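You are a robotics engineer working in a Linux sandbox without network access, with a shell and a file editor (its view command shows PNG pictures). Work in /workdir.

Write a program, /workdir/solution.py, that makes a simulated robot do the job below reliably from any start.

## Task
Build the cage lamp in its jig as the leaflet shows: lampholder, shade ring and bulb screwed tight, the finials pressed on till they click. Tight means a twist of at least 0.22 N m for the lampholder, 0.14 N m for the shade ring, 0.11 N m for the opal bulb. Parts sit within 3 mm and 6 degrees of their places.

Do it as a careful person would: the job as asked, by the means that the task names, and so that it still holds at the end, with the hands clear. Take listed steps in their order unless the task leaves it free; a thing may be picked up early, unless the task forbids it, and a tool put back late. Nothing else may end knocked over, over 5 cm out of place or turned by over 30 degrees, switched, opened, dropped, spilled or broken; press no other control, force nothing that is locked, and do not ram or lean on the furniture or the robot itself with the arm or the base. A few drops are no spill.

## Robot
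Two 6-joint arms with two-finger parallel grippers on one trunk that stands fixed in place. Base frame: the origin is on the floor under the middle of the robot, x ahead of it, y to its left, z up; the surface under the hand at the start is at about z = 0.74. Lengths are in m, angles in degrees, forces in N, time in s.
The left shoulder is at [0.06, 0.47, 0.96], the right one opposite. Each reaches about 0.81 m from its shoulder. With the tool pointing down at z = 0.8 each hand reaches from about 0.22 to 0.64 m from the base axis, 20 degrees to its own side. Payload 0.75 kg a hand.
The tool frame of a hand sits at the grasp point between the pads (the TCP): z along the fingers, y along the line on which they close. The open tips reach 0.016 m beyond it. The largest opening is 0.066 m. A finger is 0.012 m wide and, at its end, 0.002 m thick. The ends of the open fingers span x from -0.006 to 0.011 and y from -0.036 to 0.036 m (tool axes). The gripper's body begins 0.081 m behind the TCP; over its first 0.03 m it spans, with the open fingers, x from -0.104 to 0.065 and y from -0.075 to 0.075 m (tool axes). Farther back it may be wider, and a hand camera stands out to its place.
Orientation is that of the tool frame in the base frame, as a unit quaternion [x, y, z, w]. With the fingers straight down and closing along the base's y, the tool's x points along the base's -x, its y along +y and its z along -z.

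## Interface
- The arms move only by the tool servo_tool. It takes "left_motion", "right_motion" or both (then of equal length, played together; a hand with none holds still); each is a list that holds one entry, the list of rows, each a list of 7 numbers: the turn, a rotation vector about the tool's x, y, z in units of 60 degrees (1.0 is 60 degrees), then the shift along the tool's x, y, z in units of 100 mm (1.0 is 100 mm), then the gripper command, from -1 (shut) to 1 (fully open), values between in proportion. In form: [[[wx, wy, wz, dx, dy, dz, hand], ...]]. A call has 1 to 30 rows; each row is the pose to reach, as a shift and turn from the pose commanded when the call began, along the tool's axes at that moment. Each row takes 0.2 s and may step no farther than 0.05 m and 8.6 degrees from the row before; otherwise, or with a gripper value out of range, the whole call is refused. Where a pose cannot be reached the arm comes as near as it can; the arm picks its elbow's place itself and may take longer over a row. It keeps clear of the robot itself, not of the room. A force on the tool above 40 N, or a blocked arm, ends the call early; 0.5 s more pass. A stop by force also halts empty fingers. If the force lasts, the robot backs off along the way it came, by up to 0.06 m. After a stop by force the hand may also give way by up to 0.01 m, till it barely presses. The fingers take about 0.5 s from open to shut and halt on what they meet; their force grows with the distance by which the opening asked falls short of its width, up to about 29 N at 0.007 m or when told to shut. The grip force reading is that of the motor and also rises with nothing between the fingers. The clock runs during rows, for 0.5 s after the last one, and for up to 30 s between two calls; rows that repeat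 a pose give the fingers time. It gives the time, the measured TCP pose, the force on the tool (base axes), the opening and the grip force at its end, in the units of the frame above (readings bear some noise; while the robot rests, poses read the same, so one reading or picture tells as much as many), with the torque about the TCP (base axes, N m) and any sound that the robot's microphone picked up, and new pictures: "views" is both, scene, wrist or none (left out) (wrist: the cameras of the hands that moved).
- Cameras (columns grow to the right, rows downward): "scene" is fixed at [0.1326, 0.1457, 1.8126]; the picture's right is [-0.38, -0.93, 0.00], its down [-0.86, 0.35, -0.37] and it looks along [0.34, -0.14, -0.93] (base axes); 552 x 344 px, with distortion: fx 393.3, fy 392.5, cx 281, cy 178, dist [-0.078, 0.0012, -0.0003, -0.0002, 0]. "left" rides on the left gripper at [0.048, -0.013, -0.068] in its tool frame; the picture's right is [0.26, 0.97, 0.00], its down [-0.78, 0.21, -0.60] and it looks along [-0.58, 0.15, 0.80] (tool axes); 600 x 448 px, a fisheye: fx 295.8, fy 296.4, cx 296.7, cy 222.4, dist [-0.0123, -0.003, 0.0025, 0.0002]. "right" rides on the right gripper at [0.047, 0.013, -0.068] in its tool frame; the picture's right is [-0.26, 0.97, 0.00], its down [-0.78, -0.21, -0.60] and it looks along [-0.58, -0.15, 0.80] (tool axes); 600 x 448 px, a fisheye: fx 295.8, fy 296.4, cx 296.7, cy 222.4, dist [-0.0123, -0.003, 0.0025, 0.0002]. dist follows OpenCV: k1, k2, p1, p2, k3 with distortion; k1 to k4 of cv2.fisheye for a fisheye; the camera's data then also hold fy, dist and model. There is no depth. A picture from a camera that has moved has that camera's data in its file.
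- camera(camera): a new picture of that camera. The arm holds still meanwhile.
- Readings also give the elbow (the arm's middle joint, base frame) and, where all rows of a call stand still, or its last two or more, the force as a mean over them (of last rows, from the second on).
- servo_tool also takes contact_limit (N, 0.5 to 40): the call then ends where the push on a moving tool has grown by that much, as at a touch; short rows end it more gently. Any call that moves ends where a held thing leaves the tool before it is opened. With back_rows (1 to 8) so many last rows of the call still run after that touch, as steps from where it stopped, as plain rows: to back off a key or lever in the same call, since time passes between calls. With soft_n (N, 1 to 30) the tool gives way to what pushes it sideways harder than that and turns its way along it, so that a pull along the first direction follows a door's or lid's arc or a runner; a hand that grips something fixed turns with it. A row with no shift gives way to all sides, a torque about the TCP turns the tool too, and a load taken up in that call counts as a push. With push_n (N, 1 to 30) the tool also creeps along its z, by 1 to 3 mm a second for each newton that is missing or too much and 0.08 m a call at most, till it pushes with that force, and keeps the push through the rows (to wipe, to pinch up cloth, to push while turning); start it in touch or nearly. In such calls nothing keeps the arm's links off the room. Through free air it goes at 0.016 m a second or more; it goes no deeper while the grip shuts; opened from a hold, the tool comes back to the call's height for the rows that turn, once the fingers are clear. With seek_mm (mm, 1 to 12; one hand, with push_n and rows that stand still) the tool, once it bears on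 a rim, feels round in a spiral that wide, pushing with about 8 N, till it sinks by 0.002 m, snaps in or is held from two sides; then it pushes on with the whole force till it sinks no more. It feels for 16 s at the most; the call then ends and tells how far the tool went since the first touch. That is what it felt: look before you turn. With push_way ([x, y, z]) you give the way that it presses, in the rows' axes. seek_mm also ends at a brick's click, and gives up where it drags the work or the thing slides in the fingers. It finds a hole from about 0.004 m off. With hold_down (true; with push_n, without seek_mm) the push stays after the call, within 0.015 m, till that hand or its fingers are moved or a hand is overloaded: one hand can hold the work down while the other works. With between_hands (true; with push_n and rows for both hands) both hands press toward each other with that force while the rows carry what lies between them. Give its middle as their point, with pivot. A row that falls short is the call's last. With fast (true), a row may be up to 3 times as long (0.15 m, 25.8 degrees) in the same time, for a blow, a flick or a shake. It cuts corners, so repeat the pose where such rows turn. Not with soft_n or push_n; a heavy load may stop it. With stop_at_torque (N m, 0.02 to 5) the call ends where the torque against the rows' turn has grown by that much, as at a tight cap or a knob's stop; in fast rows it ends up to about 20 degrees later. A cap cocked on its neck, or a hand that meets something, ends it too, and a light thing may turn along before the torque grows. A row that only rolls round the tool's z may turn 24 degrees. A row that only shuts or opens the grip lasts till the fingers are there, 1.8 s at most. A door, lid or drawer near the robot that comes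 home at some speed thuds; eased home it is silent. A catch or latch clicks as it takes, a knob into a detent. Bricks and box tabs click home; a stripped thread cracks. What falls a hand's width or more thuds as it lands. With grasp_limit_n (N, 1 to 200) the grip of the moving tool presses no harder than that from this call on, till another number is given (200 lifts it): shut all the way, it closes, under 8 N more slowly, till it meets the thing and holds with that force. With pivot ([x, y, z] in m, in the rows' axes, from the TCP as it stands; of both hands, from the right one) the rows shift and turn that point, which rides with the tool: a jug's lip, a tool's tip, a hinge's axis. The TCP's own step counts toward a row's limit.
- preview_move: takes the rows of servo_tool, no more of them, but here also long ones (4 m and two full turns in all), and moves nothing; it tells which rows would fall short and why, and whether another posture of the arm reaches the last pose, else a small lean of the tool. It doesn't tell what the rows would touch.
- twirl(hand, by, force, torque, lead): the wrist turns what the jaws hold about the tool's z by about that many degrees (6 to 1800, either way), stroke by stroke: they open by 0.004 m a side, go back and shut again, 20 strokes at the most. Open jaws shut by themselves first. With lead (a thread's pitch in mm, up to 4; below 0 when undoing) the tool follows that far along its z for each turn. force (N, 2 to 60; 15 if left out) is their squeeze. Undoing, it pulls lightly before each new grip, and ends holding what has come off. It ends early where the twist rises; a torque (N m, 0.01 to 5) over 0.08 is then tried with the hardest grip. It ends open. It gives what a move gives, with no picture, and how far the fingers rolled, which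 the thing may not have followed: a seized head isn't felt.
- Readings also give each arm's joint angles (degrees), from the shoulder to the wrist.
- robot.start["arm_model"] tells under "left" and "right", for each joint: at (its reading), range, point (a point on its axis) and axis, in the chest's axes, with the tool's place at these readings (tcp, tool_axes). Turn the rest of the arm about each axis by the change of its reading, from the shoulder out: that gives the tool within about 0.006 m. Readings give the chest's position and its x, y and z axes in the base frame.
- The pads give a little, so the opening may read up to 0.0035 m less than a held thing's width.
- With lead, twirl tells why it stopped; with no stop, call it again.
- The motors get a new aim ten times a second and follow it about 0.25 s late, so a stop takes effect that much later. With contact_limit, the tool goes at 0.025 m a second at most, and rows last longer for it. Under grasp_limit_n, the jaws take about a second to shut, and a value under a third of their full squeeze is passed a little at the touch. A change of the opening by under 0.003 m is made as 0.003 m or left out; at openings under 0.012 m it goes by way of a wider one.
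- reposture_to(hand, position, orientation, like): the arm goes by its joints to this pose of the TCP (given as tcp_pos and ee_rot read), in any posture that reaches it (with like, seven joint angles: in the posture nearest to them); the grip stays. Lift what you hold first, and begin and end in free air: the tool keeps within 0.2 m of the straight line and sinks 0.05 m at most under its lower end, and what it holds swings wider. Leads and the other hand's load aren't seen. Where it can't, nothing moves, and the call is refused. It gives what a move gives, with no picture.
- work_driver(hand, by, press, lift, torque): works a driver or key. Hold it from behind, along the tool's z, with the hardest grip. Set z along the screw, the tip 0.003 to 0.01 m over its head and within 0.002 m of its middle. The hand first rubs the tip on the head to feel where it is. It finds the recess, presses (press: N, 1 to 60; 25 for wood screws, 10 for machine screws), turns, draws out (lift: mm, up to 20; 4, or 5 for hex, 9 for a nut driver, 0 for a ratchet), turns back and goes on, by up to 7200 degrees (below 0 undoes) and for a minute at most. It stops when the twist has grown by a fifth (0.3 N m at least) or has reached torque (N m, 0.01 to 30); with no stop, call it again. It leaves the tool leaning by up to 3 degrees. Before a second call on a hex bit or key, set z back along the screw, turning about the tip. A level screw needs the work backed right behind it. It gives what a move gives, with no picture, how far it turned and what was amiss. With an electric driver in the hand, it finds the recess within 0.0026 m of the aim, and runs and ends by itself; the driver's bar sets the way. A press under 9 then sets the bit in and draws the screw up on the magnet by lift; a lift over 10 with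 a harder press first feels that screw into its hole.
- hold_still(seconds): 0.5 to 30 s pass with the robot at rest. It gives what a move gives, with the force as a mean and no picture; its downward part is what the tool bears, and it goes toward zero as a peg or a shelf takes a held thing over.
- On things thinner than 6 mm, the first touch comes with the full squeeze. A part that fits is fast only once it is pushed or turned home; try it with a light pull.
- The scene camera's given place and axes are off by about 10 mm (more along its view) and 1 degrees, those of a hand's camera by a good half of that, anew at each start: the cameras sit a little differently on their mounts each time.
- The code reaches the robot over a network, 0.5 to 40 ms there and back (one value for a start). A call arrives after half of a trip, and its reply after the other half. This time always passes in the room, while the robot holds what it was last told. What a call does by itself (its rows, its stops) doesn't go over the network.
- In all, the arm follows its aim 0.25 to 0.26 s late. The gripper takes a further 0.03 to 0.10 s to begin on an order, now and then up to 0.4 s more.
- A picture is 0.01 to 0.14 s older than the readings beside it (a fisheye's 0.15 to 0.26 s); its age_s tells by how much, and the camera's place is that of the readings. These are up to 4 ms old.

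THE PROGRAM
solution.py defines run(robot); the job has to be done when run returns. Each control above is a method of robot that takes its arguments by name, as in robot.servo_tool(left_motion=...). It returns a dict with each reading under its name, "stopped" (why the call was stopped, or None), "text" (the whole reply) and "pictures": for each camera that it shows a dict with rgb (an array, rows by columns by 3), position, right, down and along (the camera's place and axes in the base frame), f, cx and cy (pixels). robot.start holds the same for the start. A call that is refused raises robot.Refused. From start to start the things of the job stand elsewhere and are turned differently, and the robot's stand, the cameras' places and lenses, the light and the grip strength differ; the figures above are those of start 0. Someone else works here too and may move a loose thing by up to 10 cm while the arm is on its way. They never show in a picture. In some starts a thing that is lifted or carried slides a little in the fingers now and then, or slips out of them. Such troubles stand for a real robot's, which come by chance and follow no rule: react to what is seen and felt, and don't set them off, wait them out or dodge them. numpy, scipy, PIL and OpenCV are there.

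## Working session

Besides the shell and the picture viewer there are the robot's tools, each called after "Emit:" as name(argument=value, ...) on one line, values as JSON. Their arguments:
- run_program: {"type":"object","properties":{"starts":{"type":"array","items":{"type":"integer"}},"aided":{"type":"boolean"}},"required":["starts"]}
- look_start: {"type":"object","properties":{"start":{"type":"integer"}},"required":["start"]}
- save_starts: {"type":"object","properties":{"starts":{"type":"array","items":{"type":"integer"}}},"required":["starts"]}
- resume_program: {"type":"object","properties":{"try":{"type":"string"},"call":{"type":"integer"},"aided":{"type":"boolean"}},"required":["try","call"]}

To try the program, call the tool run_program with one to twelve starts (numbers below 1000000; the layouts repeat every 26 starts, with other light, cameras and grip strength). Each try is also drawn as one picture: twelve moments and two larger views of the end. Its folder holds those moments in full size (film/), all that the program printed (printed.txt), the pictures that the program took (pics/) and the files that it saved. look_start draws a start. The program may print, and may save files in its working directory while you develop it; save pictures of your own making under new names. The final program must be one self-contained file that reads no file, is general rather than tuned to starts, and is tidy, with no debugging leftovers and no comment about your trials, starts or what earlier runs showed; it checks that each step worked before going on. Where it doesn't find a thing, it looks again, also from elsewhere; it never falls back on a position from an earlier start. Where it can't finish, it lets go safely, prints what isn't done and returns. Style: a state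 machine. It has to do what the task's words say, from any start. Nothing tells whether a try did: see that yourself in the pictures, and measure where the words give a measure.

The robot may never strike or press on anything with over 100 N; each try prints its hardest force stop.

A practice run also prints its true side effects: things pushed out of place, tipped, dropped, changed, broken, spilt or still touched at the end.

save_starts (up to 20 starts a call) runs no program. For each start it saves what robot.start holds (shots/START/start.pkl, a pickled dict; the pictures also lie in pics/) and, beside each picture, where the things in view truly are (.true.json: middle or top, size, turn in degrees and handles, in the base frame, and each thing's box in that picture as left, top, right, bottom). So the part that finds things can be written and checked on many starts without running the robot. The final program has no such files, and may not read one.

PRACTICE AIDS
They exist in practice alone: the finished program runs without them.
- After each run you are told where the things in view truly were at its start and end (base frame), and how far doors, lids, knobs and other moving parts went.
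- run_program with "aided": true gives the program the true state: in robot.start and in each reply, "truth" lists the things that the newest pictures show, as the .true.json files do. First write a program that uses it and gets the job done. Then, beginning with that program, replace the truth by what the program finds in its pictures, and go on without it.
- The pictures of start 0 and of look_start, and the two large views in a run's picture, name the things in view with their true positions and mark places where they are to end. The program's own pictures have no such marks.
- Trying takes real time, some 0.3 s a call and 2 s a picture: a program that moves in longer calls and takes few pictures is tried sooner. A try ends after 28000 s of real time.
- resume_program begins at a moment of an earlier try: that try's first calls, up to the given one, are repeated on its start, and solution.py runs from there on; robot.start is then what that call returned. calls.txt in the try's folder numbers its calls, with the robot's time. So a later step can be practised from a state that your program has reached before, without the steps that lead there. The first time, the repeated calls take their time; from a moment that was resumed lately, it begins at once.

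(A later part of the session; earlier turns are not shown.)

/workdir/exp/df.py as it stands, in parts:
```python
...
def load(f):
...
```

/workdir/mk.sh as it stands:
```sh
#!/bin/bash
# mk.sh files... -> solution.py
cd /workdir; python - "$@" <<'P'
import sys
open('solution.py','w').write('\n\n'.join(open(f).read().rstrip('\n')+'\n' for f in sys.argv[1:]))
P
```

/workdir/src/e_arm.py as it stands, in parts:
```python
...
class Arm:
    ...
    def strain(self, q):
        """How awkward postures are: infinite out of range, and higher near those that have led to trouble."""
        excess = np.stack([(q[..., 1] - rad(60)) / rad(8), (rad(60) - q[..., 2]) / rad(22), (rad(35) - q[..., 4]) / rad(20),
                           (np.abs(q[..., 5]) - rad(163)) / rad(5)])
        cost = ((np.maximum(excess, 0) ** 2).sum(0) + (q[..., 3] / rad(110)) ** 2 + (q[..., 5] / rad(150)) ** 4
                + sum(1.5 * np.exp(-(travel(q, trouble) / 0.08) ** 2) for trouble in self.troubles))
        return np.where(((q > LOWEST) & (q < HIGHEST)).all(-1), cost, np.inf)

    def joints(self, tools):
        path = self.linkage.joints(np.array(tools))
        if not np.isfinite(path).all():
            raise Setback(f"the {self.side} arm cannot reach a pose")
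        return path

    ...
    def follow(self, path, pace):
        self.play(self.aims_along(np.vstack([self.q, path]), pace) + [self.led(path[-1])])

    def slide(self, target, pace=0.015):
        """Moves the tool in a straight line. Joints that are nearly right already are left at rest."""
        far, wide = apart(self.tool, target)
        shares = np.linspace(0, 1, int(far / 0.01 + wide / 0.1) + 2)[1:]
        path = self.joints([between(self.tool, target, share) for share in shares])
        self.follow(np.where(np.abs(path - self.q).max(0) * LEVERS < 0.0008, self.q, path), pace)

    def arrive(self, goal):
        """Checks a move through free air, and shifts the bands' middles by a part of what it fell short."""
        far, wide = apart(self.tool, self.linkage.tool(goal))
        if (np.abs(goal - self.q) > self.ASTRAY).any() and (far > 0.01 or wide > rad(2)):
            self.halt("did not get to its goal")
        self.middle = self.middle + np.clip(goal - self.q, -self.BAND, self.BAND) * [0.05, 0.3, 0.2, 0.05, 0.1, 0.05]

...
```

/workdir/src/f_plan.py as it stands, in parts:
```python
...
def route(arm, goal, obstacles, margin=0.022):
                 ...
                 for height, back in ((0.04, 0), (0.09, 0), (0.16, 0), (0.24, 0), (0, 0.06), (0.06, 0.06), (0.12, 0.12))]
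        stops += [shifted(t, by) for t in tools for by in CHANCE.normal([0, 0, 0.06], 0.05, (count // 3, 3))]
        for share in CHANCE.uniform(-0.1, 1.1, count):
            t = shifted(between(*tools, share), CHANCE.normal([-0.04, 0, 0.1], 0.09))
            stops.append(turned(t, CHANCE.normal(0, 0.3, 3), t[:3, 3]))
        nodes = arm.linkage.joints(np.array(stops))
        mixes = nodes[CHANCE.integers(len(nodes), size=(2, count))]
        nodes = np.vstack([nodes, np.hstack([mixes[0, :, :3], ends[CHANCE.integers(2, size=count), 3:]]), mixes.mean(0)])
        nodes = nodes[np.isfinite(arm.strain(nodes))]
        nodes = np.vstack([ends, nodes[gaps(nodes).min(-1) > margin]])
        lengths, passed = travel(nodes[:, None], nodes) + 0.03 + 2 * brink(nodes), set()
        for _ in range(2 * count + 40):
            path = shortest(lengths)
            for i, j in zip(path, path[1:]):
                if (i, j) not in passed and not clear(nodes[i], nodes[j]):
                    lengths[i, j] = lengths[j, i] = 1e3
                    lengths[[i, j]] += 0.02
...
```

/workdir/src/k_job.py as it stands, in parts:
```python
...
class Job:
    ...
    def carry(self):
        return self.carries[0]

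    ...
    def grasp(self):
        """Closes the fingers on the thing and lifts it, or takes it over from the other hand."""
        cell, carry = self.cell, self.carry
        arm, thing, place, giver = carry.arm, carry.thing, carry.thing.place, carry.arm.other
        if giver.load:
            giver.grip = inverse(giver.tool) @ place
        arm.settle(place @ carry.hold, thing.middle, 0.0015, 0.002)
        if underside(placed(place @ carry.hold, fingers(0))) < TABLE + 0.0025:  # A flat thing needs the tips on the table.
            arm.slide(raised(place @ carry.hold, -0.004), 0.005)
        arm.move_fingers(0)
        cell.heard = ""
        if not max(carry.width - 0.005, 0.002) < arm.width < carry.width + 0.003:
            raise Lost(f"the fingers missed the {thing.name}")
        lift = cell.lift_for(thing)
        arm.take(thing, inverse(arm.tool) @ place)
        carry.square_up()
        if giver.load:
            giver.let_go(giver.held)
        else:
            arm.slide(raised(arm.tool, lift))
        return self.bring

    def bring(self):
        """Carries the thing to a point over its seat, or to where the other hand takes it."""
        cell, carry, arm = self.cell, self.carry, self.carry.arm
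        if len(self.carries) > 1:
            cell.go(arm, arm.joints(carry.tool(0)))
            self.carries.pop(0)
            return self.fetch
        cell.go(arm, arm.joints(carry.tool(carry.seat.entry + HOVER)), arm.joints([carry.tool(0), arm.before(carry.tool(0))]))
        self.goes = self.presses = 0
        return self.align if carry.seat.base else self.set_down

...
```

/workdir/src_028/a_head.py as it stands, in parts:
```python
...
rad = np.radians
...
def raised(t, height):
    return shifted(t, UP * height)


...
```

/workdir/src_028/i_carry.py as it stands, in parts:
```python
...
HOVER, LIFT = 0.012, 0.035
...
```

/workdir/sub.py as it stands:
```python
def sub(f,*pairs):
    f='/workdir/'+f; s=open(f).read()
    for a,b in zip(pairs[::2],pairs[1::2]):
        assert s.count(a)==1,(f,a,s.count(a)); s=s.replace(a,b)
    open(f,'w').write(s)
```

```bash
cd /workdir; cat src/i_carry.py
```

```text
# ------------------------------------------------------------------ carries

HOVER, LIFT = 0.012, 0.035


def level(millimetres, yaw=0.0, radius=0.0):
    return pose(polar(radius / 1000, yaw, millimetres / 1000), rot(2, yaw))


# The leaflet's steps: the part, the thing that takes it, its poses on that thing (far ones first), and the heights
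# over such a pose at which it has to get past a rim.
ASSEMBLY = {
    "cord grip": ("jig", [level(12)], (21,)),
    "collar": ("cord grip", [level(30)], (68, 55)),
    "hub": ("cord grip", [level(46)], (52, 39)),
    "lampholder": ("cord grip", [level(86)], (12,)),
    "sleeve": ("lampholder", [level(-14)], (70,)),
    "shade ring": ("lampholder", [level(36)], (20,)),
    "bulb": ("lampholder", [level(30)], (26,)),
    "rib": ("hub", [level(26, rad(yaw), 40) for yaw in (30, -30, 90, -90, 150, -150)], (21.4,)),
    "hoop": ("hub", [level(195.2, rad(30))], (14,)),
    "finial": ("rib", [level(175.3, 0, 35.7)], (9.2,)),
}
KIT = Counter({name: 6 if name in ("rib", "finial") else 1 for name in ASSEMBLY})
PEGS = ("cord grip", "bulb", "rib")  # These go into their seats, the others go over them.
HANDED = ("bulb", "rib")  # These cannot stand, so they change grips from hand to hand.
LIGHT = ("rib", "hoop", "finial")  # These swing in the fingers at a touch.
PRESSES = ((12, 0), (17, 2), (22, 4))  # Forces on a finial, each with the degrees by which it is wiggled.

# The twist given to each thread lies well over what counts as tight, and under that of the thread below it.
Thread = namedtuple("Thread", "twist turns travel")
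THREADS = {"lampholder": Thread(0.65, 4.05, 0.006), "shade ring": Thread(0.35, 3.25, 0.0065), "bulb": Thread(0.28, 3, 0.011)}


class Seat:
    """A place for a part: on a base, or with none on the table or in the air."""

    def __init__(self, offset, base=None, rims=(0,)):
        self.offset, self.base, self.rims = offset, base, np.array(rims) / 1000
        self.entry = self.rims[0]

    @property
    def place(self):
        return self.base.place @ self.offset if self.base else self.offset

    @property
    def axis(self):
        return self.base.place[:3, 2] if self.base else UP


def seats_for(name, fitted):
    """The seats for a kind of part on the things fitted so far that are still empty, far ones first."""
    base_name, offsets, rims = ASSEMBLY[name]
    bases = sorted((thing for thing in fitted if thing.name == base_name), key=lambda thing: -thing.middle[0])
    return [Seat(offset, base, rims) for base in bases for offset in offsets
            if not any(t.seat and t.seat.base is base and np.array_equal(t.seat.offset, offset) for t in fitted)]


def finished_lamp(jig):
    things = [jig]
    for name in ASSEMBLY:
        things += [Thing(name, seat.place) for seat in seats_for(name, things)]
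    return things[1:]


class Carry:
    """An arm takes a thing with a copy of one style of grip and leaves it at a seat with another copy."""

    def __init__(self, cost, arm, thing, grips, style, take, seat, leave):
        self.cost, self.arm, self.thing, self.seat = cost, arm, thing, seat
        self.hold, self.width = grips.poses[style, take], grips.widths[style]
        self.turn, self.doubt = grips.turns[leave] @ inverse(grips.turns[take]), np.zeros(3)

    @property
    def goal(self):
        return self.seat.place @ self.turn

    @property
    def slant(self):
        """How far the hoop's eyes lie over and under its middle."""
        return 0.076 * norm(np.cross(self.thing.place[:3, 2], self.seat.axis)) if self.thing.name == "hoop" else 0

    @property
    def height(self):
        """How far the thing is over its seat; of the hoop, its highest eye."""
        return (self.thing.place - self.goal)[:3, 3] @ self.seat.axis + self.slant

    @property
    def offset(self):
        """How far the thing is beside its seat."""
        return norm((self.thing.place - self.goal)[:2, 3])

    @property
    def at_seat(self):
        """Whether the thing is on its way down to a seat on the lamp."""
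        return bool(self.seat.base) and self.offset < 0.02 and self.height > -0.02

    def tool(self, height):
        """The pose of the tool at which its load is a height over its seat."""
        return shifted(self.goal @ inverse(self.arm.grip), height * self.seat.axis)

    def mouth(self, rim):
        """Where the thing's lower end meets a rim."""
        return apply(self.goal, (rim + self.thing.shape.bottom) * UP)

    def landmarks(self):
        """Points of the thing and of its base that a view should show, most of them near where the two meet."""
        points = np.vstack([apply(part.place, part.shape.points) for part in (self.thing, self.seat.base)])
        order = np.argsort(norm(points - self.mouth(self.seat.entry), axis=1))
        return points[order[np.int32(np.linspace(0, 1, 70, endpoint=False) ** 3 * len(points))]]

    def square_up(self):
        """Takes the thing as held flat between the pads, within which it can only have slid and swung."""
        off = inverse(self.thing.place @ self.hold) @ self.arm.tool
        self.arm.grip = inverse(self.hold @ pose(off[:3, 3] * [1, 0, 1], rot(1, rotvec(off[:3, :3])[1])))
        self.thing.place = self.arm.tool @ self.arm.grip

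    def past(self, rim):
        return self.height < rim - 0.003

    def try_rim(self, rim, go, failures):
        """One go at lowering the thing past a rim: straight down at first, then with slanting
        stabs and, where the grip bears it, with rocking. Later goes aim aside, the way that the views leave in doubt."""
        arm, name, mouth = self.arm, self.thing.name, self.mouth(rim)
        aside = (polar(0.0003 * min(failures, 3), 2.4 * go + failures)
                 + (go > 1) * (-1) ** (go + failures) * min(1.3 + failures / 2, 2.3) * self.doubt)
        if go == 0 or name in ("hoop", "finial") or go == 2 and name == "rib":
            if rim == self.seat.entry:
                arm.settle(shifted(self.tool(rim + 0.009), aside), mouth, 0.0011, 0.004)
            return arm.slide(shifted(self.tool(rim - 0.006), aside), 0.005)
        outward, sign = heading(mouth - shoulder(arm.side)), 1 if name in PEGS else -1
        twist = 0 if self.thing.round or name in LIGHT else rad((0, 2, -2, -2, 2)[go - 1])
        tool = shifted(turned(self.tool(rim), twist * UP, mouth), aside)
        if go < 3 or name in LIGHT:
            way = polar(1, outward + rad(40) * (-1) ** (go // 2 + failures))
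            arm.stab(tool, mouth, way, sign * rad(4))
        else:
            stroke = sign * np.array([-0.0025, 0.003 + 0.02 * (mouth[2] - TABLE - 0.033)])
            arm.rock(tool, mouth, polar(1, outward + rad(130 * (go - 3) + 50 * failures)), stroke, rad(4))

    def ease_down(self, step):
        """Lowers the thing toward its seat in steps, for as long as it follows."""
        before = np.inf
        while 0.0015 < self.height < before - 0.004:
            before = self.height
            self.arm.slide(self.tool(max(before - step, -0.0025)), 0.006)

    def sink_to(self, height):
        """Pushes the thing down, and stirs it where it wedges, until it is felt at that height over its seat."""
        for force in (0, 5, 8, 12):
            if force:
                self.arm.bear(shifted(self.tool(self.height - 0.002), polar(0.003, rad(np.arange(0, 720, 40)))), force)
            self.arm.slide(self.tool(height - 0.004), 0.008)
            if self.height < height + 0.0035:
                return True
        return False

    def withdraw(self):
        """Draws the thing up until it is clear of its seat."""
        for beyond in (0.01, 0.016, 0.028):
            clear = self.height - 2 * self.slant - self.seat.entry
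            if clear < 0.005:
                self.arm.slide(shifted(self.arm.tool, (beyond - clear) * self.seat.axis), 0.008)


def strokes(arm, tools, costs):
    """For each copy of a grip, how many clockwise steps to further copies stay possible."""
    postures = arm.linkage.joints(tools)
    onward = np.isfinite(np.roll(costs, 1, 1)) & (np.abs(np.roll(postures, 1, 1) - postures).max(-1) < 1)
    possible = [np.isfinite(costs)] + [np.roll(onward, k, 1) for k in range(costs.shape[1] // 2)]
    return np.cumprod(possible, 0)[1:].sum(0)


def cheapest(plans):
    return min(filter(None, plans), key=lambda carries: carries[0].cost, default=[])


class Carrier:
    """Plans the carries that bring one of some like things to a seat. A held thing starts with the grip that it has.
    A plan is a list of carries, of which the first bears the whole cost, and it is empty if there is no way."""

    EASY, HARD, DETOUR = 2.4, 6, 1.6

    def __init__(self, cell, things):
        self.cell, self.things, self.name, self.grips = cell, things, things[0].name, things[0].grips
        holder = cell.holder
        if holder:
            self.grips = self.grips.including(inverse(holder.grip), holder.held)
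            self.takes = self.held(holder, holder.load, inverse(holder.grip))
        else:
            self.takes = {key: costs for thing in things for key, costs in self.take_costs(thing, thing.place).items()}
        self.obstacles = Obstacles(cell.spheres(things if len(things) == 1 else ()))

    def held(self, arm, thing, hold):
        """Costs that leave no choice but the grip that an arm has."""
        return {(arm, thing): np.where((self.grips.poses == hold).all((2, 3)), 0, np.inf)}

    def take_costs(self, thing, place):
        obstacles = Obstacles(self.cell.spheres([thing]))
        return {(arm, thing): self.grips.costs_at(arm, place, self.cell.lift_for(thing), obstacles) for arm in self.cell.arms}

    def leave_costs(self, seat):
        leaves = {}
        for arm in self.cell.arms:
            costs = self.grips.costs_at(arm, seat.place, seat.entry + HOVER, self.obstacles)
            costs[(self.grips.costs >= MAKESHIFT) & bool(seat.base)] = np.inf
            if seat.base and self.name == "rib":
                costs += 2.5 * self.grips.blindness(arm)
            if seat.base and self.name in THREADS:
                steps = strokes(arm, seat.place @ self.grips.poses, costs)
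                costs = np.where(steps >= 2, costs + np.clip(2 - steps / 4, 0, 2), np.inf)
            leaves[arm] = costs + 0.8 * (1 + (seat.place @ self.grips.poses)[..., 2, 2])
        return leaves

    def direct(self, takes, seat, leaves):
        plans = []
        for (arm, thing), costs in takes.items():
            totals = costs.min(1) + leaves[arm].min(1)
            style = totals.argmin()
            if np.isfinite(totals[style]):
                plans.append([Carry(totals[style], arm, thing, self.grips, style, costs[style].argmin(),
                                    seat, leaves[arm][style].argmin())])
        return cheapest(plans)

    def aside(self, takes, lying):
        """Plans that leave the thing standing or lying on free spots of the table."""
        thing, clutter = self.things[0], Obstacles(self.cell.spheres(self.things[:1]), 0)
        poses = [pose(axes=rot(2, yaw)) @ rest for rest in rests(self.name) if (rest[2, 2] < 1) == lying
                 for yaw in (SIXTHS if lying else [0])]
        for spot in self.cell.free_spots(min(thing.shape.radius, 0.06))[:18:3]:
            seats = [Seat(spot @ rest) for rest in poses if clutter.gaps(thing.spheres(spot @ rest)).min() > 0.02]
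            plans = [self.direct(takes, seat, self.leave_costs(seat)) for seat in seats]
            yield from sorted(filter(None, plans), key=lambda carries: carries[0].cost)

    def put_aside(self):
        return next(self.aside(self.takes, False), []) or next(self.aside(self.takes, True), [])

    def by_table(self, takes, seat, leaves, lying):
        """A carry to a spot on the table from which the thing can be taken in a better way."""
        for first, in self.aside(takes, lying):
            anew = self.take_costs(first.thing, first.goal)
            then = (self.direct(anew, seat, leaves) or self.name in HANDED and self.by_hand(anew, seat, leaves)
                    or lying and self.by_table(anew, seat, leaves, False))
            if then:
                first.cost += then[0].cost + self.DETOUR
                return [first]
        return []

    def by_hand(self, takes, seat, leaves):
        """Two carries that meet in the air, where one hand takes the thing from the other."""
        grips, shape = self.grips, self.things[0].shape
        axes = Rotation.random(2500, random_state=CHANCE).as_matrix()
        middles = CHANCE.normal([self.cell.jig.middle[0] / 2 + 0.11, 0, 1.0], [0.06, 0.13, 0.06], (2500, 3))
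        places = pose(middles - axes @ shape.middle, axes)
        risks = 0.15 * (1 - axes[:, 2, 2]) + 5 * self.cell.brink(middles) + np.maximum(middles[:, 2] - 0.95, 0)
        obstacles = Obstacles(self.cell.spheres(self.things))

        def postures(arm, style, turn_, at):
            tools = at @ grips.poses[style, turn_]
            return arm.linkage.joints(np.array([tools, backed(tools, STAND_OFF)]))

        @cache
        def strains(arm, style, turn_):
            return arm.strain(postures(arm, style, turn_, places)).max(0) + risks

        @cache
        def hand(style, turn_):
            hold, opening = grips.poses[style, turn_], opening_for(grips.widths[style])
            return np.vstack([placed(backed(hold, back), hand_balls(opening)) for back in (0, STAND_OFF / 2, STAND_OFF)])

        def best_styles(costs, most):
            return [(costs[style].min(), style, costs[style].argmin()) for style in np.argsort(costs.min(1))[:most]
                    if np.isfinite(costs[style].min())]

        pairs = [(first + second + (strains(giver, style, take) + strains(giver.other, next_style, turn_)).min(),
                  first + second + self.DETOUR, giver, thing, (style, take), (next_style, turn_), leave)
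                 for (giver, thing), costs in takes.items() for first, style, take in best_styles(costs, 240 // len(takes))
                 for second, next_style, leave in best_styles(leaves[giver.other], 50) for turn_ in range(0, len(grips.turns), 3)]
        for least, cost, giver, thing, one, two, leave in sorted(pairs, key=lambda pair: pair[0])[:1500]:
            if np.isinf(least) or clearance(hand(*one), hand(*two)) < 0.008:
                continue
            costs = strains(giver, *one) + strains(giver.other, *two)
            for k in np.argsort(costs)[:min(6, np.isfinite(costs).sum())]:
                giving, taking = (arm.spheres(postures(arm, *grip, places[k]), OPEN, loaded=False).reshape(-1, 4)
                                  for arm, grip in ((giver, one), (giver.other, two)))
                if (obstacles.gaps(np.vstack([giving, taking, thing.spheres(places[k])]), headroom=3).min() > 0.03
                        and clearance(giving, taking[taking[:, 3] > 0.04]) > 0.02
                        and clearance(taking, giving[giving[:, 3] > 0.04]) > 0.02):
                    return [Carry(cost + costs[k] / 2, giver, thing, grips, *one, Seat(places[k]), one[1]),
                            Carry(0, giver.other, thing, grips, *two, seat, leave)]
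        return []

    def by_both_hands(self, takes, seat, leaves):
        """Three carries: the other hand holds the thing somewhere while the first one takes it anew."""
        plans, makeshift = [], self.grips.costs >= MAKESHIFT
        for _ in range(5):
            costs = (CHANCE.uniform(0, 0.1, len(makeshift)) + makeshift)[:, None] + np.zeros(len(self.grips.turns))
            there = self.by_hand(takes, seat, dict.fromkeys(leaves, costs))
            back = there and self.by_hand(self.held(there[1].arm, there[1].thing, there[1].hold), seat, leaves)
            if back:
                there[0].cost += back[0].cost
                plans.append(there[:1] + back)
        return cheapest(plans)

    def plan(self, seat):
        task = self.takes, seat, self.leave_costs(seat)
        plan = self.direct(*task)
        if plan and plan[0].cost < self.EASY or all(np.isinf(costs.min()) for costs in self.takes.values()):
            return plan
        if self.name in HANDED:
            plan = cheapest([plan, self.by_hand(*task)])
            if plan and plan[0].cost < self.HARD:
                return plan
            return cheapest([plan, self.by_both_hands(*task)]) or self.by_table(*task, True)
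        return cheapest([plan, self.by_table(*task, False)]) or self.by_table(*task, True) or self.by_hand(*task)


class Pusher:
    """Plans a push with shut fingers that brings a thing nearer to the open table."""

    def __init__(self, cell, thing):
        self.cell, self.thing, self.spheres = cell, thing, thing.spheres()
        self.others, self.itself = Obstacles(cell.spheres([thing])), Obstacles(self.spheres, 0)
        self.long = thing.shape.radius > 0.04

    def after(self, point, way):
        """The thing's pose once a point of it has been pushed by way."""
        lever = (point - self.thing.middle) * [1, 1, 0]
        swerve = np.cross(lever, way) / (self.spheres[:, :2].var(0).sum() + lever @ lever)
        return shifted(turned(self.thing.place, swerve, point), way)

    def room(self, point, way):
        return min(self.others.gaps(self.thing.spheres(raised(self.after(point, share * way), 0.004))).min()
                   for share in np.linspace(0, 1, 7))

    def stroke(self, point, way):
        """The cost, the arm and the first and last tool pose of the best way to make a push; None if there is none."""
        tips, axes = fingers(0), tool_axes(*CHANCE.uniform([-2.2, -0.5, -1.7], [2.2, 1.3, 1.7], (1500, 3)).T)
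        run_ups = (CHANCE.uniform(0.008, 0.02, (1500, 1)) + (0 if self.long else self.thing.shape.radius)) * unit(way)
        starts = pose(point - run_ups - axes @ FINGERTIP, axes)
        starts[:, 2, 3] = underside(self.spheres) + 0.004 - (axes[:, 2] @ tips[:, :3].T - tips[:, 3]).min(1)
        stages = np.array([backed(starts, STAND_OFF), *(shifted(starts, share * (run_ups + way)) for share in (0, 0.5, 1))])
        options = []
        for arm in self.cell.arms:
            postures = arm.linkage.joints(stages)
            costs = np.where(np.ptp(postures, axis=0).max(-1) < 1, arm.strain(postures).max(0), np.inf)
            for number, stage in enumerate(postures):
                hands = arm.spheres(stage[costs < 8], 0)
                early_touch = self.itself.gaps(hands).min(-1) < 0.003 if number < 2 else False
                costs[costs < 8] += np.where(early_touch, np.inf, self.others.crowding(hands) / 2)
            options += [(costs[k], arm, stages[1, k], stages[-1, k]) for k in np.flatnonzero(costs < 8)]
        return min(options, key=lambda option: option[0], default=None)

    def plan(self):
        """The arm, the first and last tool pose, and where the push should leave the thing."""
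        cell, thing, spot = self.cell, self.thing, self.cell.free_spots(0.03)[0][:3, 3]
        points = CHANCE.choice(self.spheres[:, :3], 400) if self.long else [thing.middle] * 400
        snug = min(self.room(thing.middle, np.zeros(3)), 0.002) - 0.001
        pushes = [(point, way) for point, way in zip(points, polar(*CHANCE.uniform([0.02, -np.pi], [0.08, np.pi], (400, 2)).T))
                  if self.room(point, way) > snug][:60]
        ranked, options = [(norm(apply(self.after(*push), thing.shape.middle) - spot), *push) for push in pushes], []
        for distance, point, way in sorted(ranked, key=lambda push: push[0]):
            stroke, place = len(options) < 12 and self.stroke(point, way), self.after(point, way)
            if stroke:
                take = min(thing.grips.costs_at(arm, place, LIFT, self.others).min() for arm in cell.arms)
                options.append((0.2 * stroke[0] + 20 * distance + min(take, 8), *stroke[1:], place))
        if not options:
            raise Setback(f"no way was found to take the {thing.name}")
        return min(options, key=lambda option: option[0])[1:]


class Turner:
    """Turns a part on its thread, stroke by stroke, with the grip that allows the longest strokes."""

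    STEP = rad(15)
    FREE, FIRM = 0.1, 0.33  # Twists: of a part that runs free, and of one on which the pads may begin to slip.
    SPRING = 2.6  # The twist that the wrist builds up in one step against a part that stands.

    def __init__(self, cell, thing, seat, turns):
        self.thing, self.seat, self.thread = thing, seat, THREADS[thing.name]
        grips, obstacles, options = thing.grips, Obstacles(cell.spheres([thing])), []
        for arm in cell.arms:
            costs = grips.costs_at(arm, seat.place, 0, obstacles)
            steps = strokes(arm, seat.place @ grips.poses, np.where(costs < 3.5, costs, np.inf))
            merits = np.minimum(steps, 10) - 0.3 * costs - 3 * grips.costs[:, None] - 8 * (1 + grips.poses[..., 2, 2])
            merits[steps < 2] = -np.inf
            best = np.unravel_index(merits.argmax(), merits.shape)
            options.append((merits[best] + (arm.load is thing), arm, grips.poses[best], grips.widths[best[0]], steps[best]))
        _, self.arm, self.hold, self.width, self.steps = max(options, key=lambda option: option[0])
        self.turns, self.idle, self.twist, self.firm_steps = turns, [0.15], 0.0, 0.0

    @property
    def tight(self):
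        return self.twist >= self.thread.twist or self.firm_steps > 1.3

    @property
    def place(self):
        return self.seat.place @ pose(max(1 - self.turns / self.thread.turns, 0) * self.thread.travel * UP)

    def tool(self, step):
        return self.place @ pose(axes=rot(2, -step * self.STEP)) @ self.hold

    def sweep(self, first, last, rows=2):
        return [self.tool(step) for step in np.linspace(first, last, int(rows * abs(last - first)) + 2)[1:]]

    def stroke(self):
        """One clockwise stroke: in one sweep while the part runs free, slowly near its thread's end, then in
        small steps while its twist is measured against the reading of free strokes. Ends open."""
        arm, wanted, step = self.arm, self.thread.twist, 0.0
        arm.move_fingers(0)
        if abs(arm.width - self.width) > 0.007:
            raise Setback(f"the fingers missed the {self.thing.name}")
        if self.twist <= self.FREE:
            near_end = self.turns + self.steps * self.STEP / (2 * np.pi) > self.thread.turns - 0.2
            try:
                arm.bear(self.sweep(0, self.steps, 4 if near_end else 2), 3, stop_at_torque=0.08 if near_end else 0.25)
                step = self.steps
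                self.idle.append(arm.torque[2])
            except Stopped:
                off = arm.tool[:3, :3] @ self.tool(0)[:3, :3].T
                step = np.clip(wrap(-heading(off[:, 0]) - 1.5) + 1.5, 0, None) / self.STEP
        while step < self.steps and not self.tight:
            more = max(wanted - self.twist, wanted / 2) / self.SPRING
            step += more
            arm.bear([self.tool(step)], 3)
            self.twist = arm.torque[2] - max(np.median(self.idle), 0.1)
            self.firm_steps += more * (self.twist > self.FIRM)
        self.turns += step * self.STEP / (2 * np.pi)
        arm.move_fingers(opening_for(self.width))
        if not self.tight:
            arm.bear(self.sweep(step, 0), 0)
```

```bash
cd /workdir; export OMP_NUM_THREADS=1; python - <<'P'
from sub import sub
sub('src/e_arm.py', '''    def joints(self, tools):
        path = self.linkage.joints(np.array(tools))
''', '''    def overreaching(self, q):
        """Whether the arm is stretched too far, in one posture or many, for the shoulder to raise its load straight up."""
        return (q[..., 2] < rad(55)) & bool(self.load and self.load.name in HEAVY)

    def joints(self, tools):
        path = self.linkage.joints(np.array(tools))
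''', '''    def arrive(self, goal):
''', '''    def draw_in(self):
        """Raises the load toward the shoulder, without turning it, by slowly bending the elbow."""
        self.follow([self.q + (rad(62) - self.q[2]) * np.array([0, -1, 1, 0, 0, 0])], 0.006)

    def arrive(self, goal):
''')
sub('src/i_carry.py', '''PRESSES = ((12, 0)''', '''HEAVY = ("hub",)  # This is too much for a stretched arm.
PRESSES = ((12, 0)''')
sub('src/f_plan.py', '''nodes = nodes[np.isfinite(arm.strain(nodes))]''', '''nodes = nodes[np.isfinite(arm.strain(nodes)) & ~arm.overreaching(nodes)]''')
sub('src/k_job.py', '''        else:
            arm.slide(raised(arm.tool, lift))
''', '''        elif lift != LIFT or not arm.overreaching(arm.q):
            arm.slide(raised(arm.tool, lift))
''', '''        cell, carry, arm = self.cell, self.carry, self.carry.arm
        if len(self.carries) > 1:
''', '''        cell, carry, arm = self.cell, self.carry, self.carry.arm
        if arm.overreaching(arm.q):
            arm.draw_in()
        if len(self.carries) > 1:
''')
P
diff -r src_025 src; ./mkdev.sh '{"try":"028_start136","state":["bring"],"stop":["insert","hub"]}'; for d in runs/024*; do echo $d $(grep -o 'wall [0-9:]*' $d/log.txt | sed -n '1p;$p'); done; for d in runs/02[78]*; do echo $d $(grep -o 'wall [0-9:]*' $d/log.txt | sed -n '1p;$p'); done; nproc
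```

```text
diff -r src_025/e_arm.py src/e_arm.py
72a73,76
>     def overreaching(self, q):
>         """Whether the arm is stretched too far, in one posture or many, for the shoulder to raise its load straight up."""
>         return (q[..., 2] < rad(55)) & bool(self.load and self.load.name in HEAVY)
> 
149a154,157
>     def draw_in(self):
>         """Raises the load toward the shoulder, without turning it, by slowly bending the elbow."""
>         self.follow([self.q + (rad(62) - self.q[2]) * np.array([0, -1, 1, 0, 0, 0])], 0.006)
> 
152c160,161
<         if (np.abs(goal - self.q) > self.ASTRAY).any():
---
>         far, wide = apart(self.tool, self.linkage.tool(goal))
>         if (np.abs(goal - self.q) > self.ASTRAY).any() and (far > 0.01 or wide > rad(2)):
diff -r src_025/f_plan.py src/f_plan.py
89c89
<         nodes = nodes[np.isfinite(arm.strain(nodes))]
---
>         nodes = nodes[np.isfinite(arm.strain(nodes)) & ~arm.overreaching(nodes)]
diff -r src_025/i_carry.py src/i_carry.py
27a28
> HEAVY = ("hub",)  # This is too much for a stretched arm.
diff -r src_025/k_job.py src/k_job.py
6c6
<     PATIENCE = 8
---
>     PATIENCE = 12
130c130
<         else:
---
>         elif lift != LIFT or not arm.overreaching(arm.q):
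136a137,138
>         if arm.overreaching(arm.q):
>             arm.draw_in()
runs/024_start109 wall 14:01:52 wall 15:28:12
runs/024_start116 wall 14:01:53 wall 15:10:26
runs/024_start120 wall 14:01:54 wall 15:03:01
runs/024_start125 wall 14:01:53 wall 15:07:40
runs/027_start136 wall 19:06:54 wall 19:17:11
runs/027_start79 wall 19:06:54 wall 19:15:36
runs/028_start136 wall 19:21:28 wall 19:32:16
runs/028_start79 wall 19:21:29 wall 19:30:33
1
```

Emit:
resume_program(try="028_start136", call=104, aided=true)

```text
start 136: the program ran to its end; ended at 290 s after 8 calls; force stops 0; side effects: cl hub is still touched; picture: runs/030_start136/film.png
truly, at the start (base frame, m): cord grip middle [0.575, -0.345, 0.793], turned -90.0 degrees; lamp collar middle [0.398, 0.053, 0.748], turned -169.0 degrees; slotted hub middle [0.67, -0.049, 0.76], turned 100.0 degrees; brass sleeve middle [0.369, -0.355, 0.765], turned 20.0 degrees; cage rib middle [0.523, 0.265, 0.847], turned 0.0 degrees; cage rib middle [0.523, 0.215, 0.847], turned 0.0 degrees; cage rib middle [0.523, 0.165, 0.847], turned 0.0 degrees; cage rib middle [0.523, 0.115, 0.847], turned 0.0 degrees; cage rib middle [0.523, 0.065, 0.847], turned 0.0 degrees; cage rib middle [0.523, 0.015, 0.847], turned 0.0 degrees; cage hoop middle [0.428, -0.501, 0.754], turned -89.0 degrees; lampholder middle [0.569, -0.398, 0.792], turned -97.0 degrees; shade ring middle [0.575, -0.475, 0.77], turned -90.0 degrees; opal bulb middle [0.544, -0.264, 0.762], turned 157.0 degrees; brass finial middle [0.53, -0.058, 0.748], turned -125.0 degrees; brass finial middle [0.275, -0.13, 0.748], turned -150.0 degrees
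truly, at the end (base frame, m): cord grip middle [0.47, -0.15, 0.801], turned -90.0 degrees; lamp collar middle [0.471, -0.15, 0.79], turned -168.0 degrees; slotted hub middle [0.469, -0.149, 0.878], turned 30.0 degrees; brass sleeve middle [0.369, -0.355, 0.765], turned 20.0 degrees; cage rib middle [0.523, 0.265, 0.847], turned 0.0 degrees; cage rib middle [0.523, 0.215, 0.847], turned 0.0 degrees; cage rib middle [0.523, 0.165, 0.847], turned 0.0 degrees; cage rib middle [0.523, 0.115, 0.847], turned 0.0 degrees; cage rib middle [0.523, 0.065, 0.847], turned 0.0 degrees; cage rib middle [0.523, 0.015, 0.847], turned 0.0 degrees; cage hoop middle [0.428, -0.501, 0.754], turned -89.0 degrees; lampholder middle [0.569, -0.398, 0.792], turned -97.0 degrees; opal bulb middle [0.544, -0.264, 0.762], turned 157.0 degrees; brass finial middle [0.32, -0.031, 0.748], turned -49.0 degrees; brass finial middle [0.275, -0.13, 0.748], turned -150.0 degrees; brass finial middle [0.33, -0.136, 0.748], turned 16.0 degrees
resume /workdir/runs/028_start136/ck/0104_33_bring.pkl 258.3 258.3 0.0001732050807568847
ended at call 112 time 290 fitted 2
```

```bash
cd /workdir; export OMP_NUM_THREADS=1; cut -c1-150 runs/030_start136/log.txt | head -16; for d in runs/024* runs/02[78]*; do echo $d $(grep -m1 '^GRASP hub' $d/log.txt); done; ./mk.sh src/[a-y]_*.py; python -m py_compile solution.py; awk 'length>130' solution.py | wc -l; wc -l solution.py; grep -n "open(\|_CFG\|pickle" solution.py; cp -r src src_031; cp solution.py solution_031.py
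```

```text
BRING hub (call 104, 258s, cpu 0) wall 19:47:05
  105 263.8s servo r25  seat[179.8 92.0 -8.9][-0.3 2.4 70.1] w29.6 F[18 10 -11] T[0.12 -0.14 -0.04] g33   stops so far: 1, the hardest at 40 N
  106 269.2s servo r24  seat[162.9 81.4 30.8][-0.4 2.8 70.3] w29.6 F[-5 -3 -4] T[0.11 -0.11 -0.12] g33   stops so far: 1, the hardest at 40 N
  107 275.3s servo l27   w65.9 F[-4 1 -3] T[-0.13 -0.08 -0.02] g0   stops so far: 1, the hardest at 40 N
  108 279.8s servo r18  seat[72.8 -14.2 115.2][0.0 18.4 22.9] w29.6 F[12 10 -4] T[0.22 -0.04 0.10] g33   stops so far: 1, the hardest at 40 N
  109 283.8s servo r17  seat[-1.7 1.8 58.7][0.1 0.8 -0.2] w29.6 F[3 5 -5] T[0.19 0.15 0.19] g33   stops so far: 1, the hardest at 40 N
ALIGN hub (call 109, 284s, cpu 1) wall 19:47:44
  110 camera right
  111 289.5s servo l24   w65.9 F[2 -1 0] T[0.11 0.06 -0.17] g0   stops so far: 1, the hardest at 40 N
  112 camera left
  FIT 0112_1_hub 2 hub 0.73/375 d[0.1 -0.3 -0.1][-0.0 -0.3 -0.1] | jig 0.65/174 | cord grip 0.62/72 d[-0.0 -0.0 0.0][0.1 -0.1 -0.5] drift [-0.4 1.0 -0
  GAUGED seat[-1.6 1.2 59.5][-0.2 0.5 0.2] doubt [-0.33 1.15]
INSERT hub (call 111, 290s, cpu 1) wall 19:47:57
runs/024_start109 GRASP hub (call 109, 276s, cpu 48) wall 14:09:55
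runs/024_start116 GRASP hub (call 107, 283s, cpu 54) wall 14:10:05
runs/024_start120 GRASP hub (call 87, 222s, cpu 44) wall 14:08:21
runs/024_start125 GRASP hub (call 73, 178s, cpu 40) wall 14:07:17
runs/027_start136 GRASP hub (call 98, 256s, cpu 56) wall 19:14:56
runs/027_start79 GRASP hub (call 83, 231s, cpu 65) wall 19:14:24
runs/028_start136 GRASP hub (call 96, 248s, cpu 49) wall 19:29:00
runs/028_start79 GRASP hub (call 74, 198s, cpu 48) wall 19:27:40
0
2522 solution.py
```

Emit:
run_program(starts=[162,131])

```text
start 162: the program ran to its end; ended at 848 s after 366 calls; force stops 0; side effects: none; picture: runs/031_start162/film.png
truly, at the start (base frame, m): cord grip middle [0.575, -0.345, 0.793], turned -90.0 degrees; lamp collar middle [0.398, 0.053, 0.748], turned -169.0 degrees; slotted hub middle [0.67, -0.049, 0.76], turned 100.0 degrees; brass sleeve middle [0.369, -0.355, 0.765], turned 21.0 degrees; cage rib middle [0.523, 0.265, 0.847], turned 0.0 degrees; cage rib middle [0.523, 0.215, 0.847], turned 0.0 degrees; cage rib middle [0.523, 0.165, 0.847], turned 0.0 degrees; cage rib middle [0.523, 0.115, 0.847], turned 0.0 degrees; cage rib middle [0.523, 0.065, 0.847], turned 0.0 degrees; cage rib middle [0.523, 0.015, 0.847], turned 0.0 degrees; cage hoop middle [0.428, -0.501, 0.754], turned -89.0 degrees; lampholder middle [0.569, -0.398, 0.792], turned -97.0 degrees; shade ring middle [0.575, -0.475, 0.77], turned -90.0 degrees; opal bulb middle [0.544, -0.263, 0.762], turned 157.0 degrees; brass finial middle [0.275, -0.129, 0.748], turned -150.0 degrees; brass finial middle [0.4, -0.139, 0.748], turned 98.0 degrees
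truly, at the end (base frame, m): cord grip middle [0.47, -0.15, 0.801], turned -90.0 degrees; slotted hub middle [0.47, -0.15, 0.818], turned 30.0 degrees; brass sleeve middle [0.369, -0.355, 0.765], turned 21.0 degrees; cage rib middle [0.523, 0.265, 0.847], turned 0.0 degrees; cage rib middle [0.523, 0.215, 0.847], turned 0.0 degrees; cage rib middle [0.523, 0.165, 0.847], turned 0.0 degrees; cage rib middle [0.523, 0.115, 0.847], turned 0.0 degrees; cage rib middle [0.523, 0.065, 0.847], turned 0.0 degrees; cage rib middle [0.523, 0.015, 0.847], turned 0.0 degrees; cage hoop middle [0.428, -0.501, 0.754], turned -89.0 degrees; lampholder middle [0.504, -0.24, 0.759], turned 52.0 degrees; shade ring middle [0.575, -0.475, 0.77], turned -90.0 degrees; opal bulb middle [0.569, -0.209, 0.76], turned 97.0 degrees; brass finial middle [0.321, -0.03, 0.748], turned -48.0 degrees; brass finial middle [0.275, -0.129, 0.748], turned -150.0 degrees; brass finial middle [0.3, 0.03, 0.748], turned 175.0 degrees
fetch: the collar is not where it was
bring: the right arm lost the lampholder
search_table: no lampholder was found
search_table: no lampholder was found
search_table: no lampholder was found
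nudge: no way was found to take the lampholder
nudge: no way was found to take the lampholder
nudge: no way was found to take the lampholder
nudge: no way was found to take the lampholder
nudge: no way was found to take the lampholder
nudge: no way was found to take the lampholder
nudge: no way was found to take the lampholder
nudge: no way was found to take the lampholder
Not fitted: 1 x lampholder, 1 x sleeve, 1 x shade ring, 1 x bulb, 6 x rib, 1 x hoop, 6 x finial

start 131: the program ran to its end; ended at 2033 s after 958 calls; force stops 0; side effects: none; picture: runs/031_start131/film.png
truly, at the start (base frame, m): cord grip middle [0.625, -0.145, 0.793], turned -90.0 degrees; lamp collar middle [0.451, 0.327, 0.748], turned 3.0 degrees; slotted hub middle [0.627, 0.087, 0.76], turned -58.0 degrees; brass sleeve middle [0.423, 0.122, 0.765], turned -134.0 degrees; cage rib middle [0.573, 0.465, 0.847], turned 0.0 degrees; cage rib middle [0.573, 0.415, 0.847], turned 0.0 degrees; cage rib middle [0.573, 0.365, 0.847], turned 0.0 degrees; cage rib middle [0.573, 0.315, 0.847], turned 0.0 degrees; cage rib middle [0.573, 0.265, 0.847], turned 0.0 degrees; cage rib middle [0.573, 0.215, 0.847], turned 0.0 degrees; cage hoop middle [0.445, -0.301, 0.754], turned -85.0 degrees; lampholder middle [0.624, -0.211, 0.792], turned -86.0 degrees; shade ring middle [0.623, -0.282, 0.77], turned -92.0 degrees; opal bulb middle [0.402, -0.081, 0.762], turned 94.0 degrees; brass finial middle [0.441, 0.383, 0.748], turned 29.0 degrees; brass finial middle [0.363, 0.2, 0.748], turned -131.0 degrees
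truly, at the end (base frame, m): slotted hub middle [0.52, 0.05, 0.818], turned -90.0 degrees; brass sleeve middle [0.52, 0.05, 0.849], turned -89.0 degrees; cage rib middle [0.581, 0.085, 0.905], turned 30.0 degrees; cage rib middle [0.52, 0.121, 0.905], turned 90.0 degrees; cage rib middle [0.52, -0.02, 0.905], turned -90.0 degrees; cage rib middle [0.46, 0.085, 0.905], turned 150.0 degrees; cage rib middle [0.459, 0.015, 0.905], turned -150.0 degrees; cage rib middle [0.581, 0.015, 0.905], turned -30.0 degrees; cage hoop middle [0.52, 0.05, 0.996], turned 90.0 degrees; lampholder middle [0.52, 0.05, 0.866], turned -34.0 degrees; shade ring middle [0.52, 0.05, 0.88], turned 149.0 degrees; opal bulb middle [0.52, 0.049, 0.92], turned -106.0 degrees; brass finial middle [0.52, -0.029, 1.007], turned -122.0 degrees; brass finial middle [0.589, 0.011, 1.007], turned -28.0 degrees; brass finial middle [0.589, 0.09, 1.007], turned 59.0 degrees; brass finial middle [0.451, 0.011, 1.007], turned -3.0 degrees
back_off: the rib did not go in
back_off: the hoop did not go in
back_off: the hoop did not go in
back_off: the hoop did not go in
back_off: the hoop did not go in
The lamp is built.
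```

```bash
cd /workdir; ls runs/031_start162 runs/031_start162/film; ls runs/031_start162/pics | grep png | tail -70 | tr '\n' ' '; tail -5 runs/031_start162/calls.txt | cut -c1-200
```

```text
runs/031_start162:
calls.txt
film
film.png
pics
printed.txt
solution.py

runs/031_start162/film:
00_0s.png
01_26s.png
02_60s.png
03_117s.png
04_160s.png
05_204s.png
06_279s.png
07_364s.png
08_456s.png
09_571s.png
10_708s.png
11_848s.png
259_right.png 261_right.png 263_right.png 265_right.png 267_right.png 270_right.png 272_right.png 274_right.png 276_right.png 278_right.png 280_right.png 282_right.png 284_left.png 287_left.png 289_left.png 291_left.png 293_left.png 295_left.png 297_left.png 299_left.png 301_right.png 304_right.png 306_right.png 308_right.png 310_right.png 312_right.png 314_right.png 316_right.png 319_right.png 321_right.png 323_right.png 325_right.png 327_right.png 329_right.png 331_left.png 333_left.png 335_left.png 338_left.png 340_left.png 342_left.png 344_left.png 346_left.png 348_right.png 350_right.png 352_right.png 356_right.png 358_right.png 360_right.png 362_right.png 364_right.png 366_right.png 368_right.png 370_right.png 372_right.png 374_right.png 377_right.png 379_left.png 381_left.png 383_left.png 385_left.png 387_left.png 389_left.png 391_left.png 393_left.png 395_right.png 398_right.png 400_right.png 402_right.png 404_right.png 407_right.png 362 807.5 s servo_tool
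363 811.2 s servo_tool
364 811.2 s camera
365 842.7 s servo_tool
366 848.3 s servo_tool
```

View /workdir/runs/031_start162/film.png

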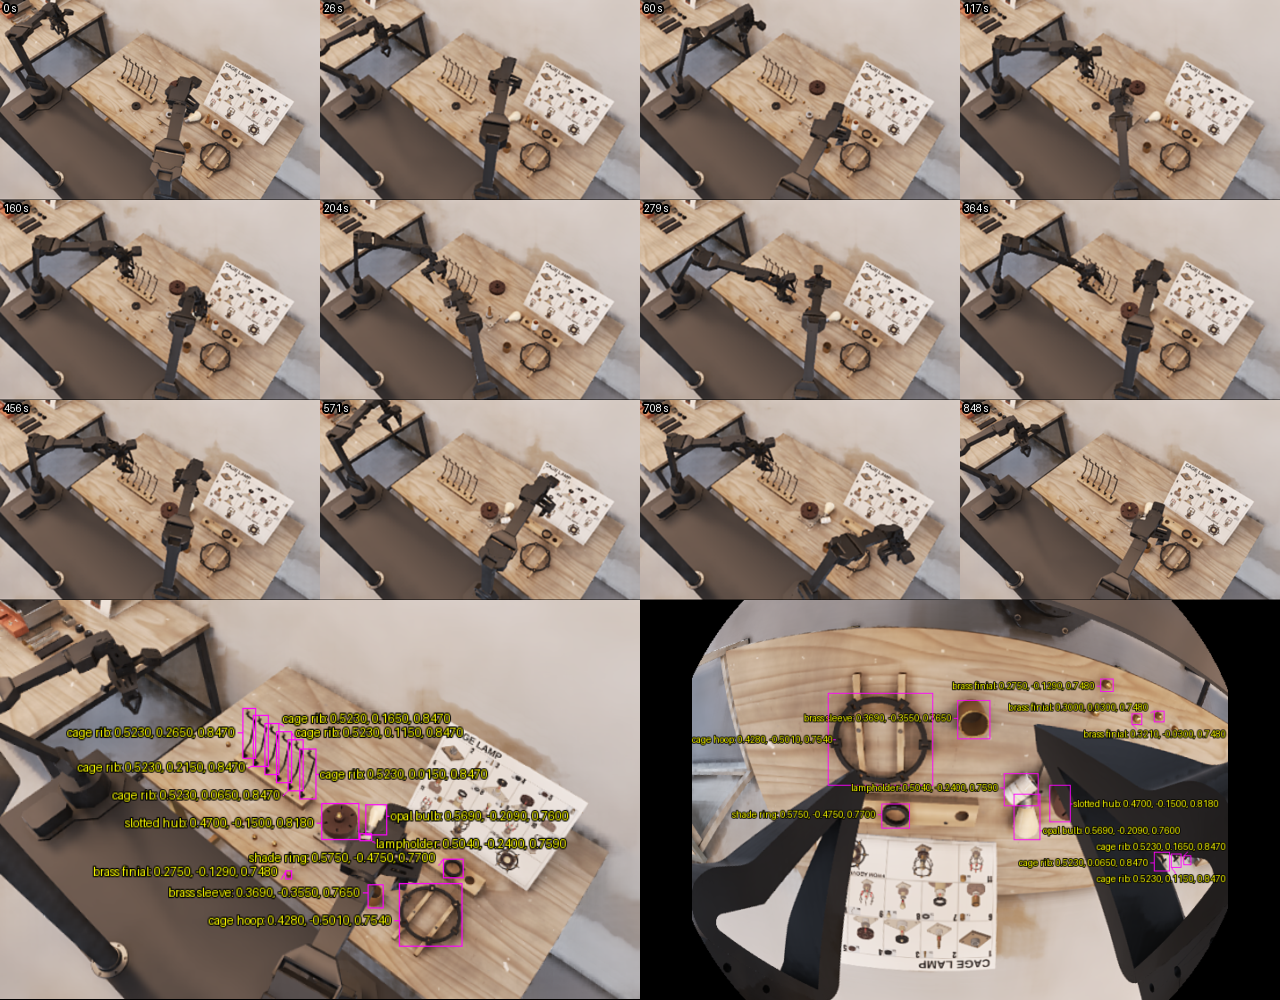

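View /workdir/runs/031_start131/film.png

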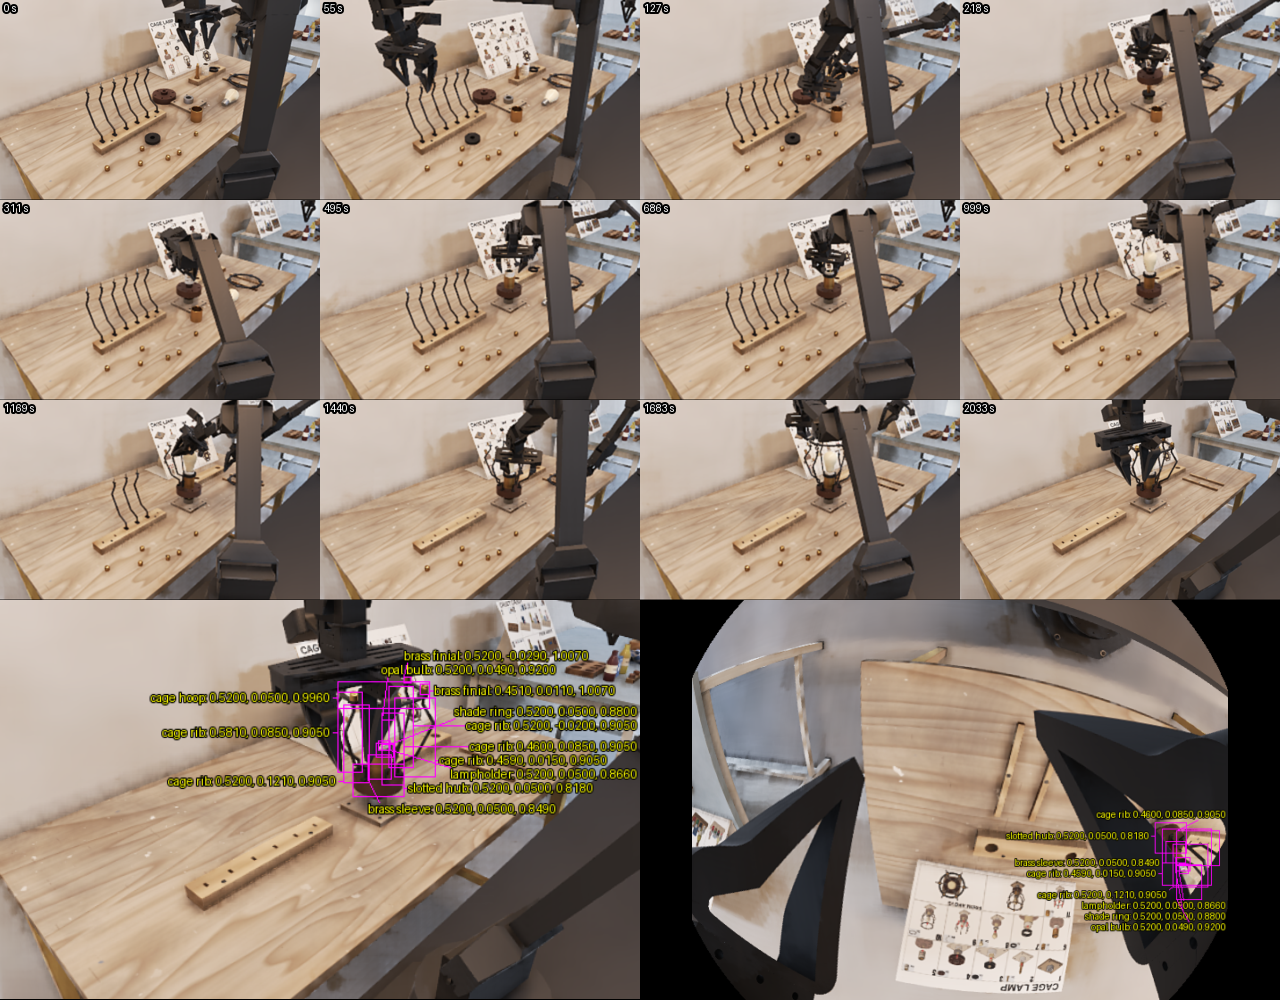

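```bash
cd /workdir; cmp solution.py runs/031_start131/solution.py && echo same; python -m py_compile solution.py && echo compiles
```

```text
same
compiles
```

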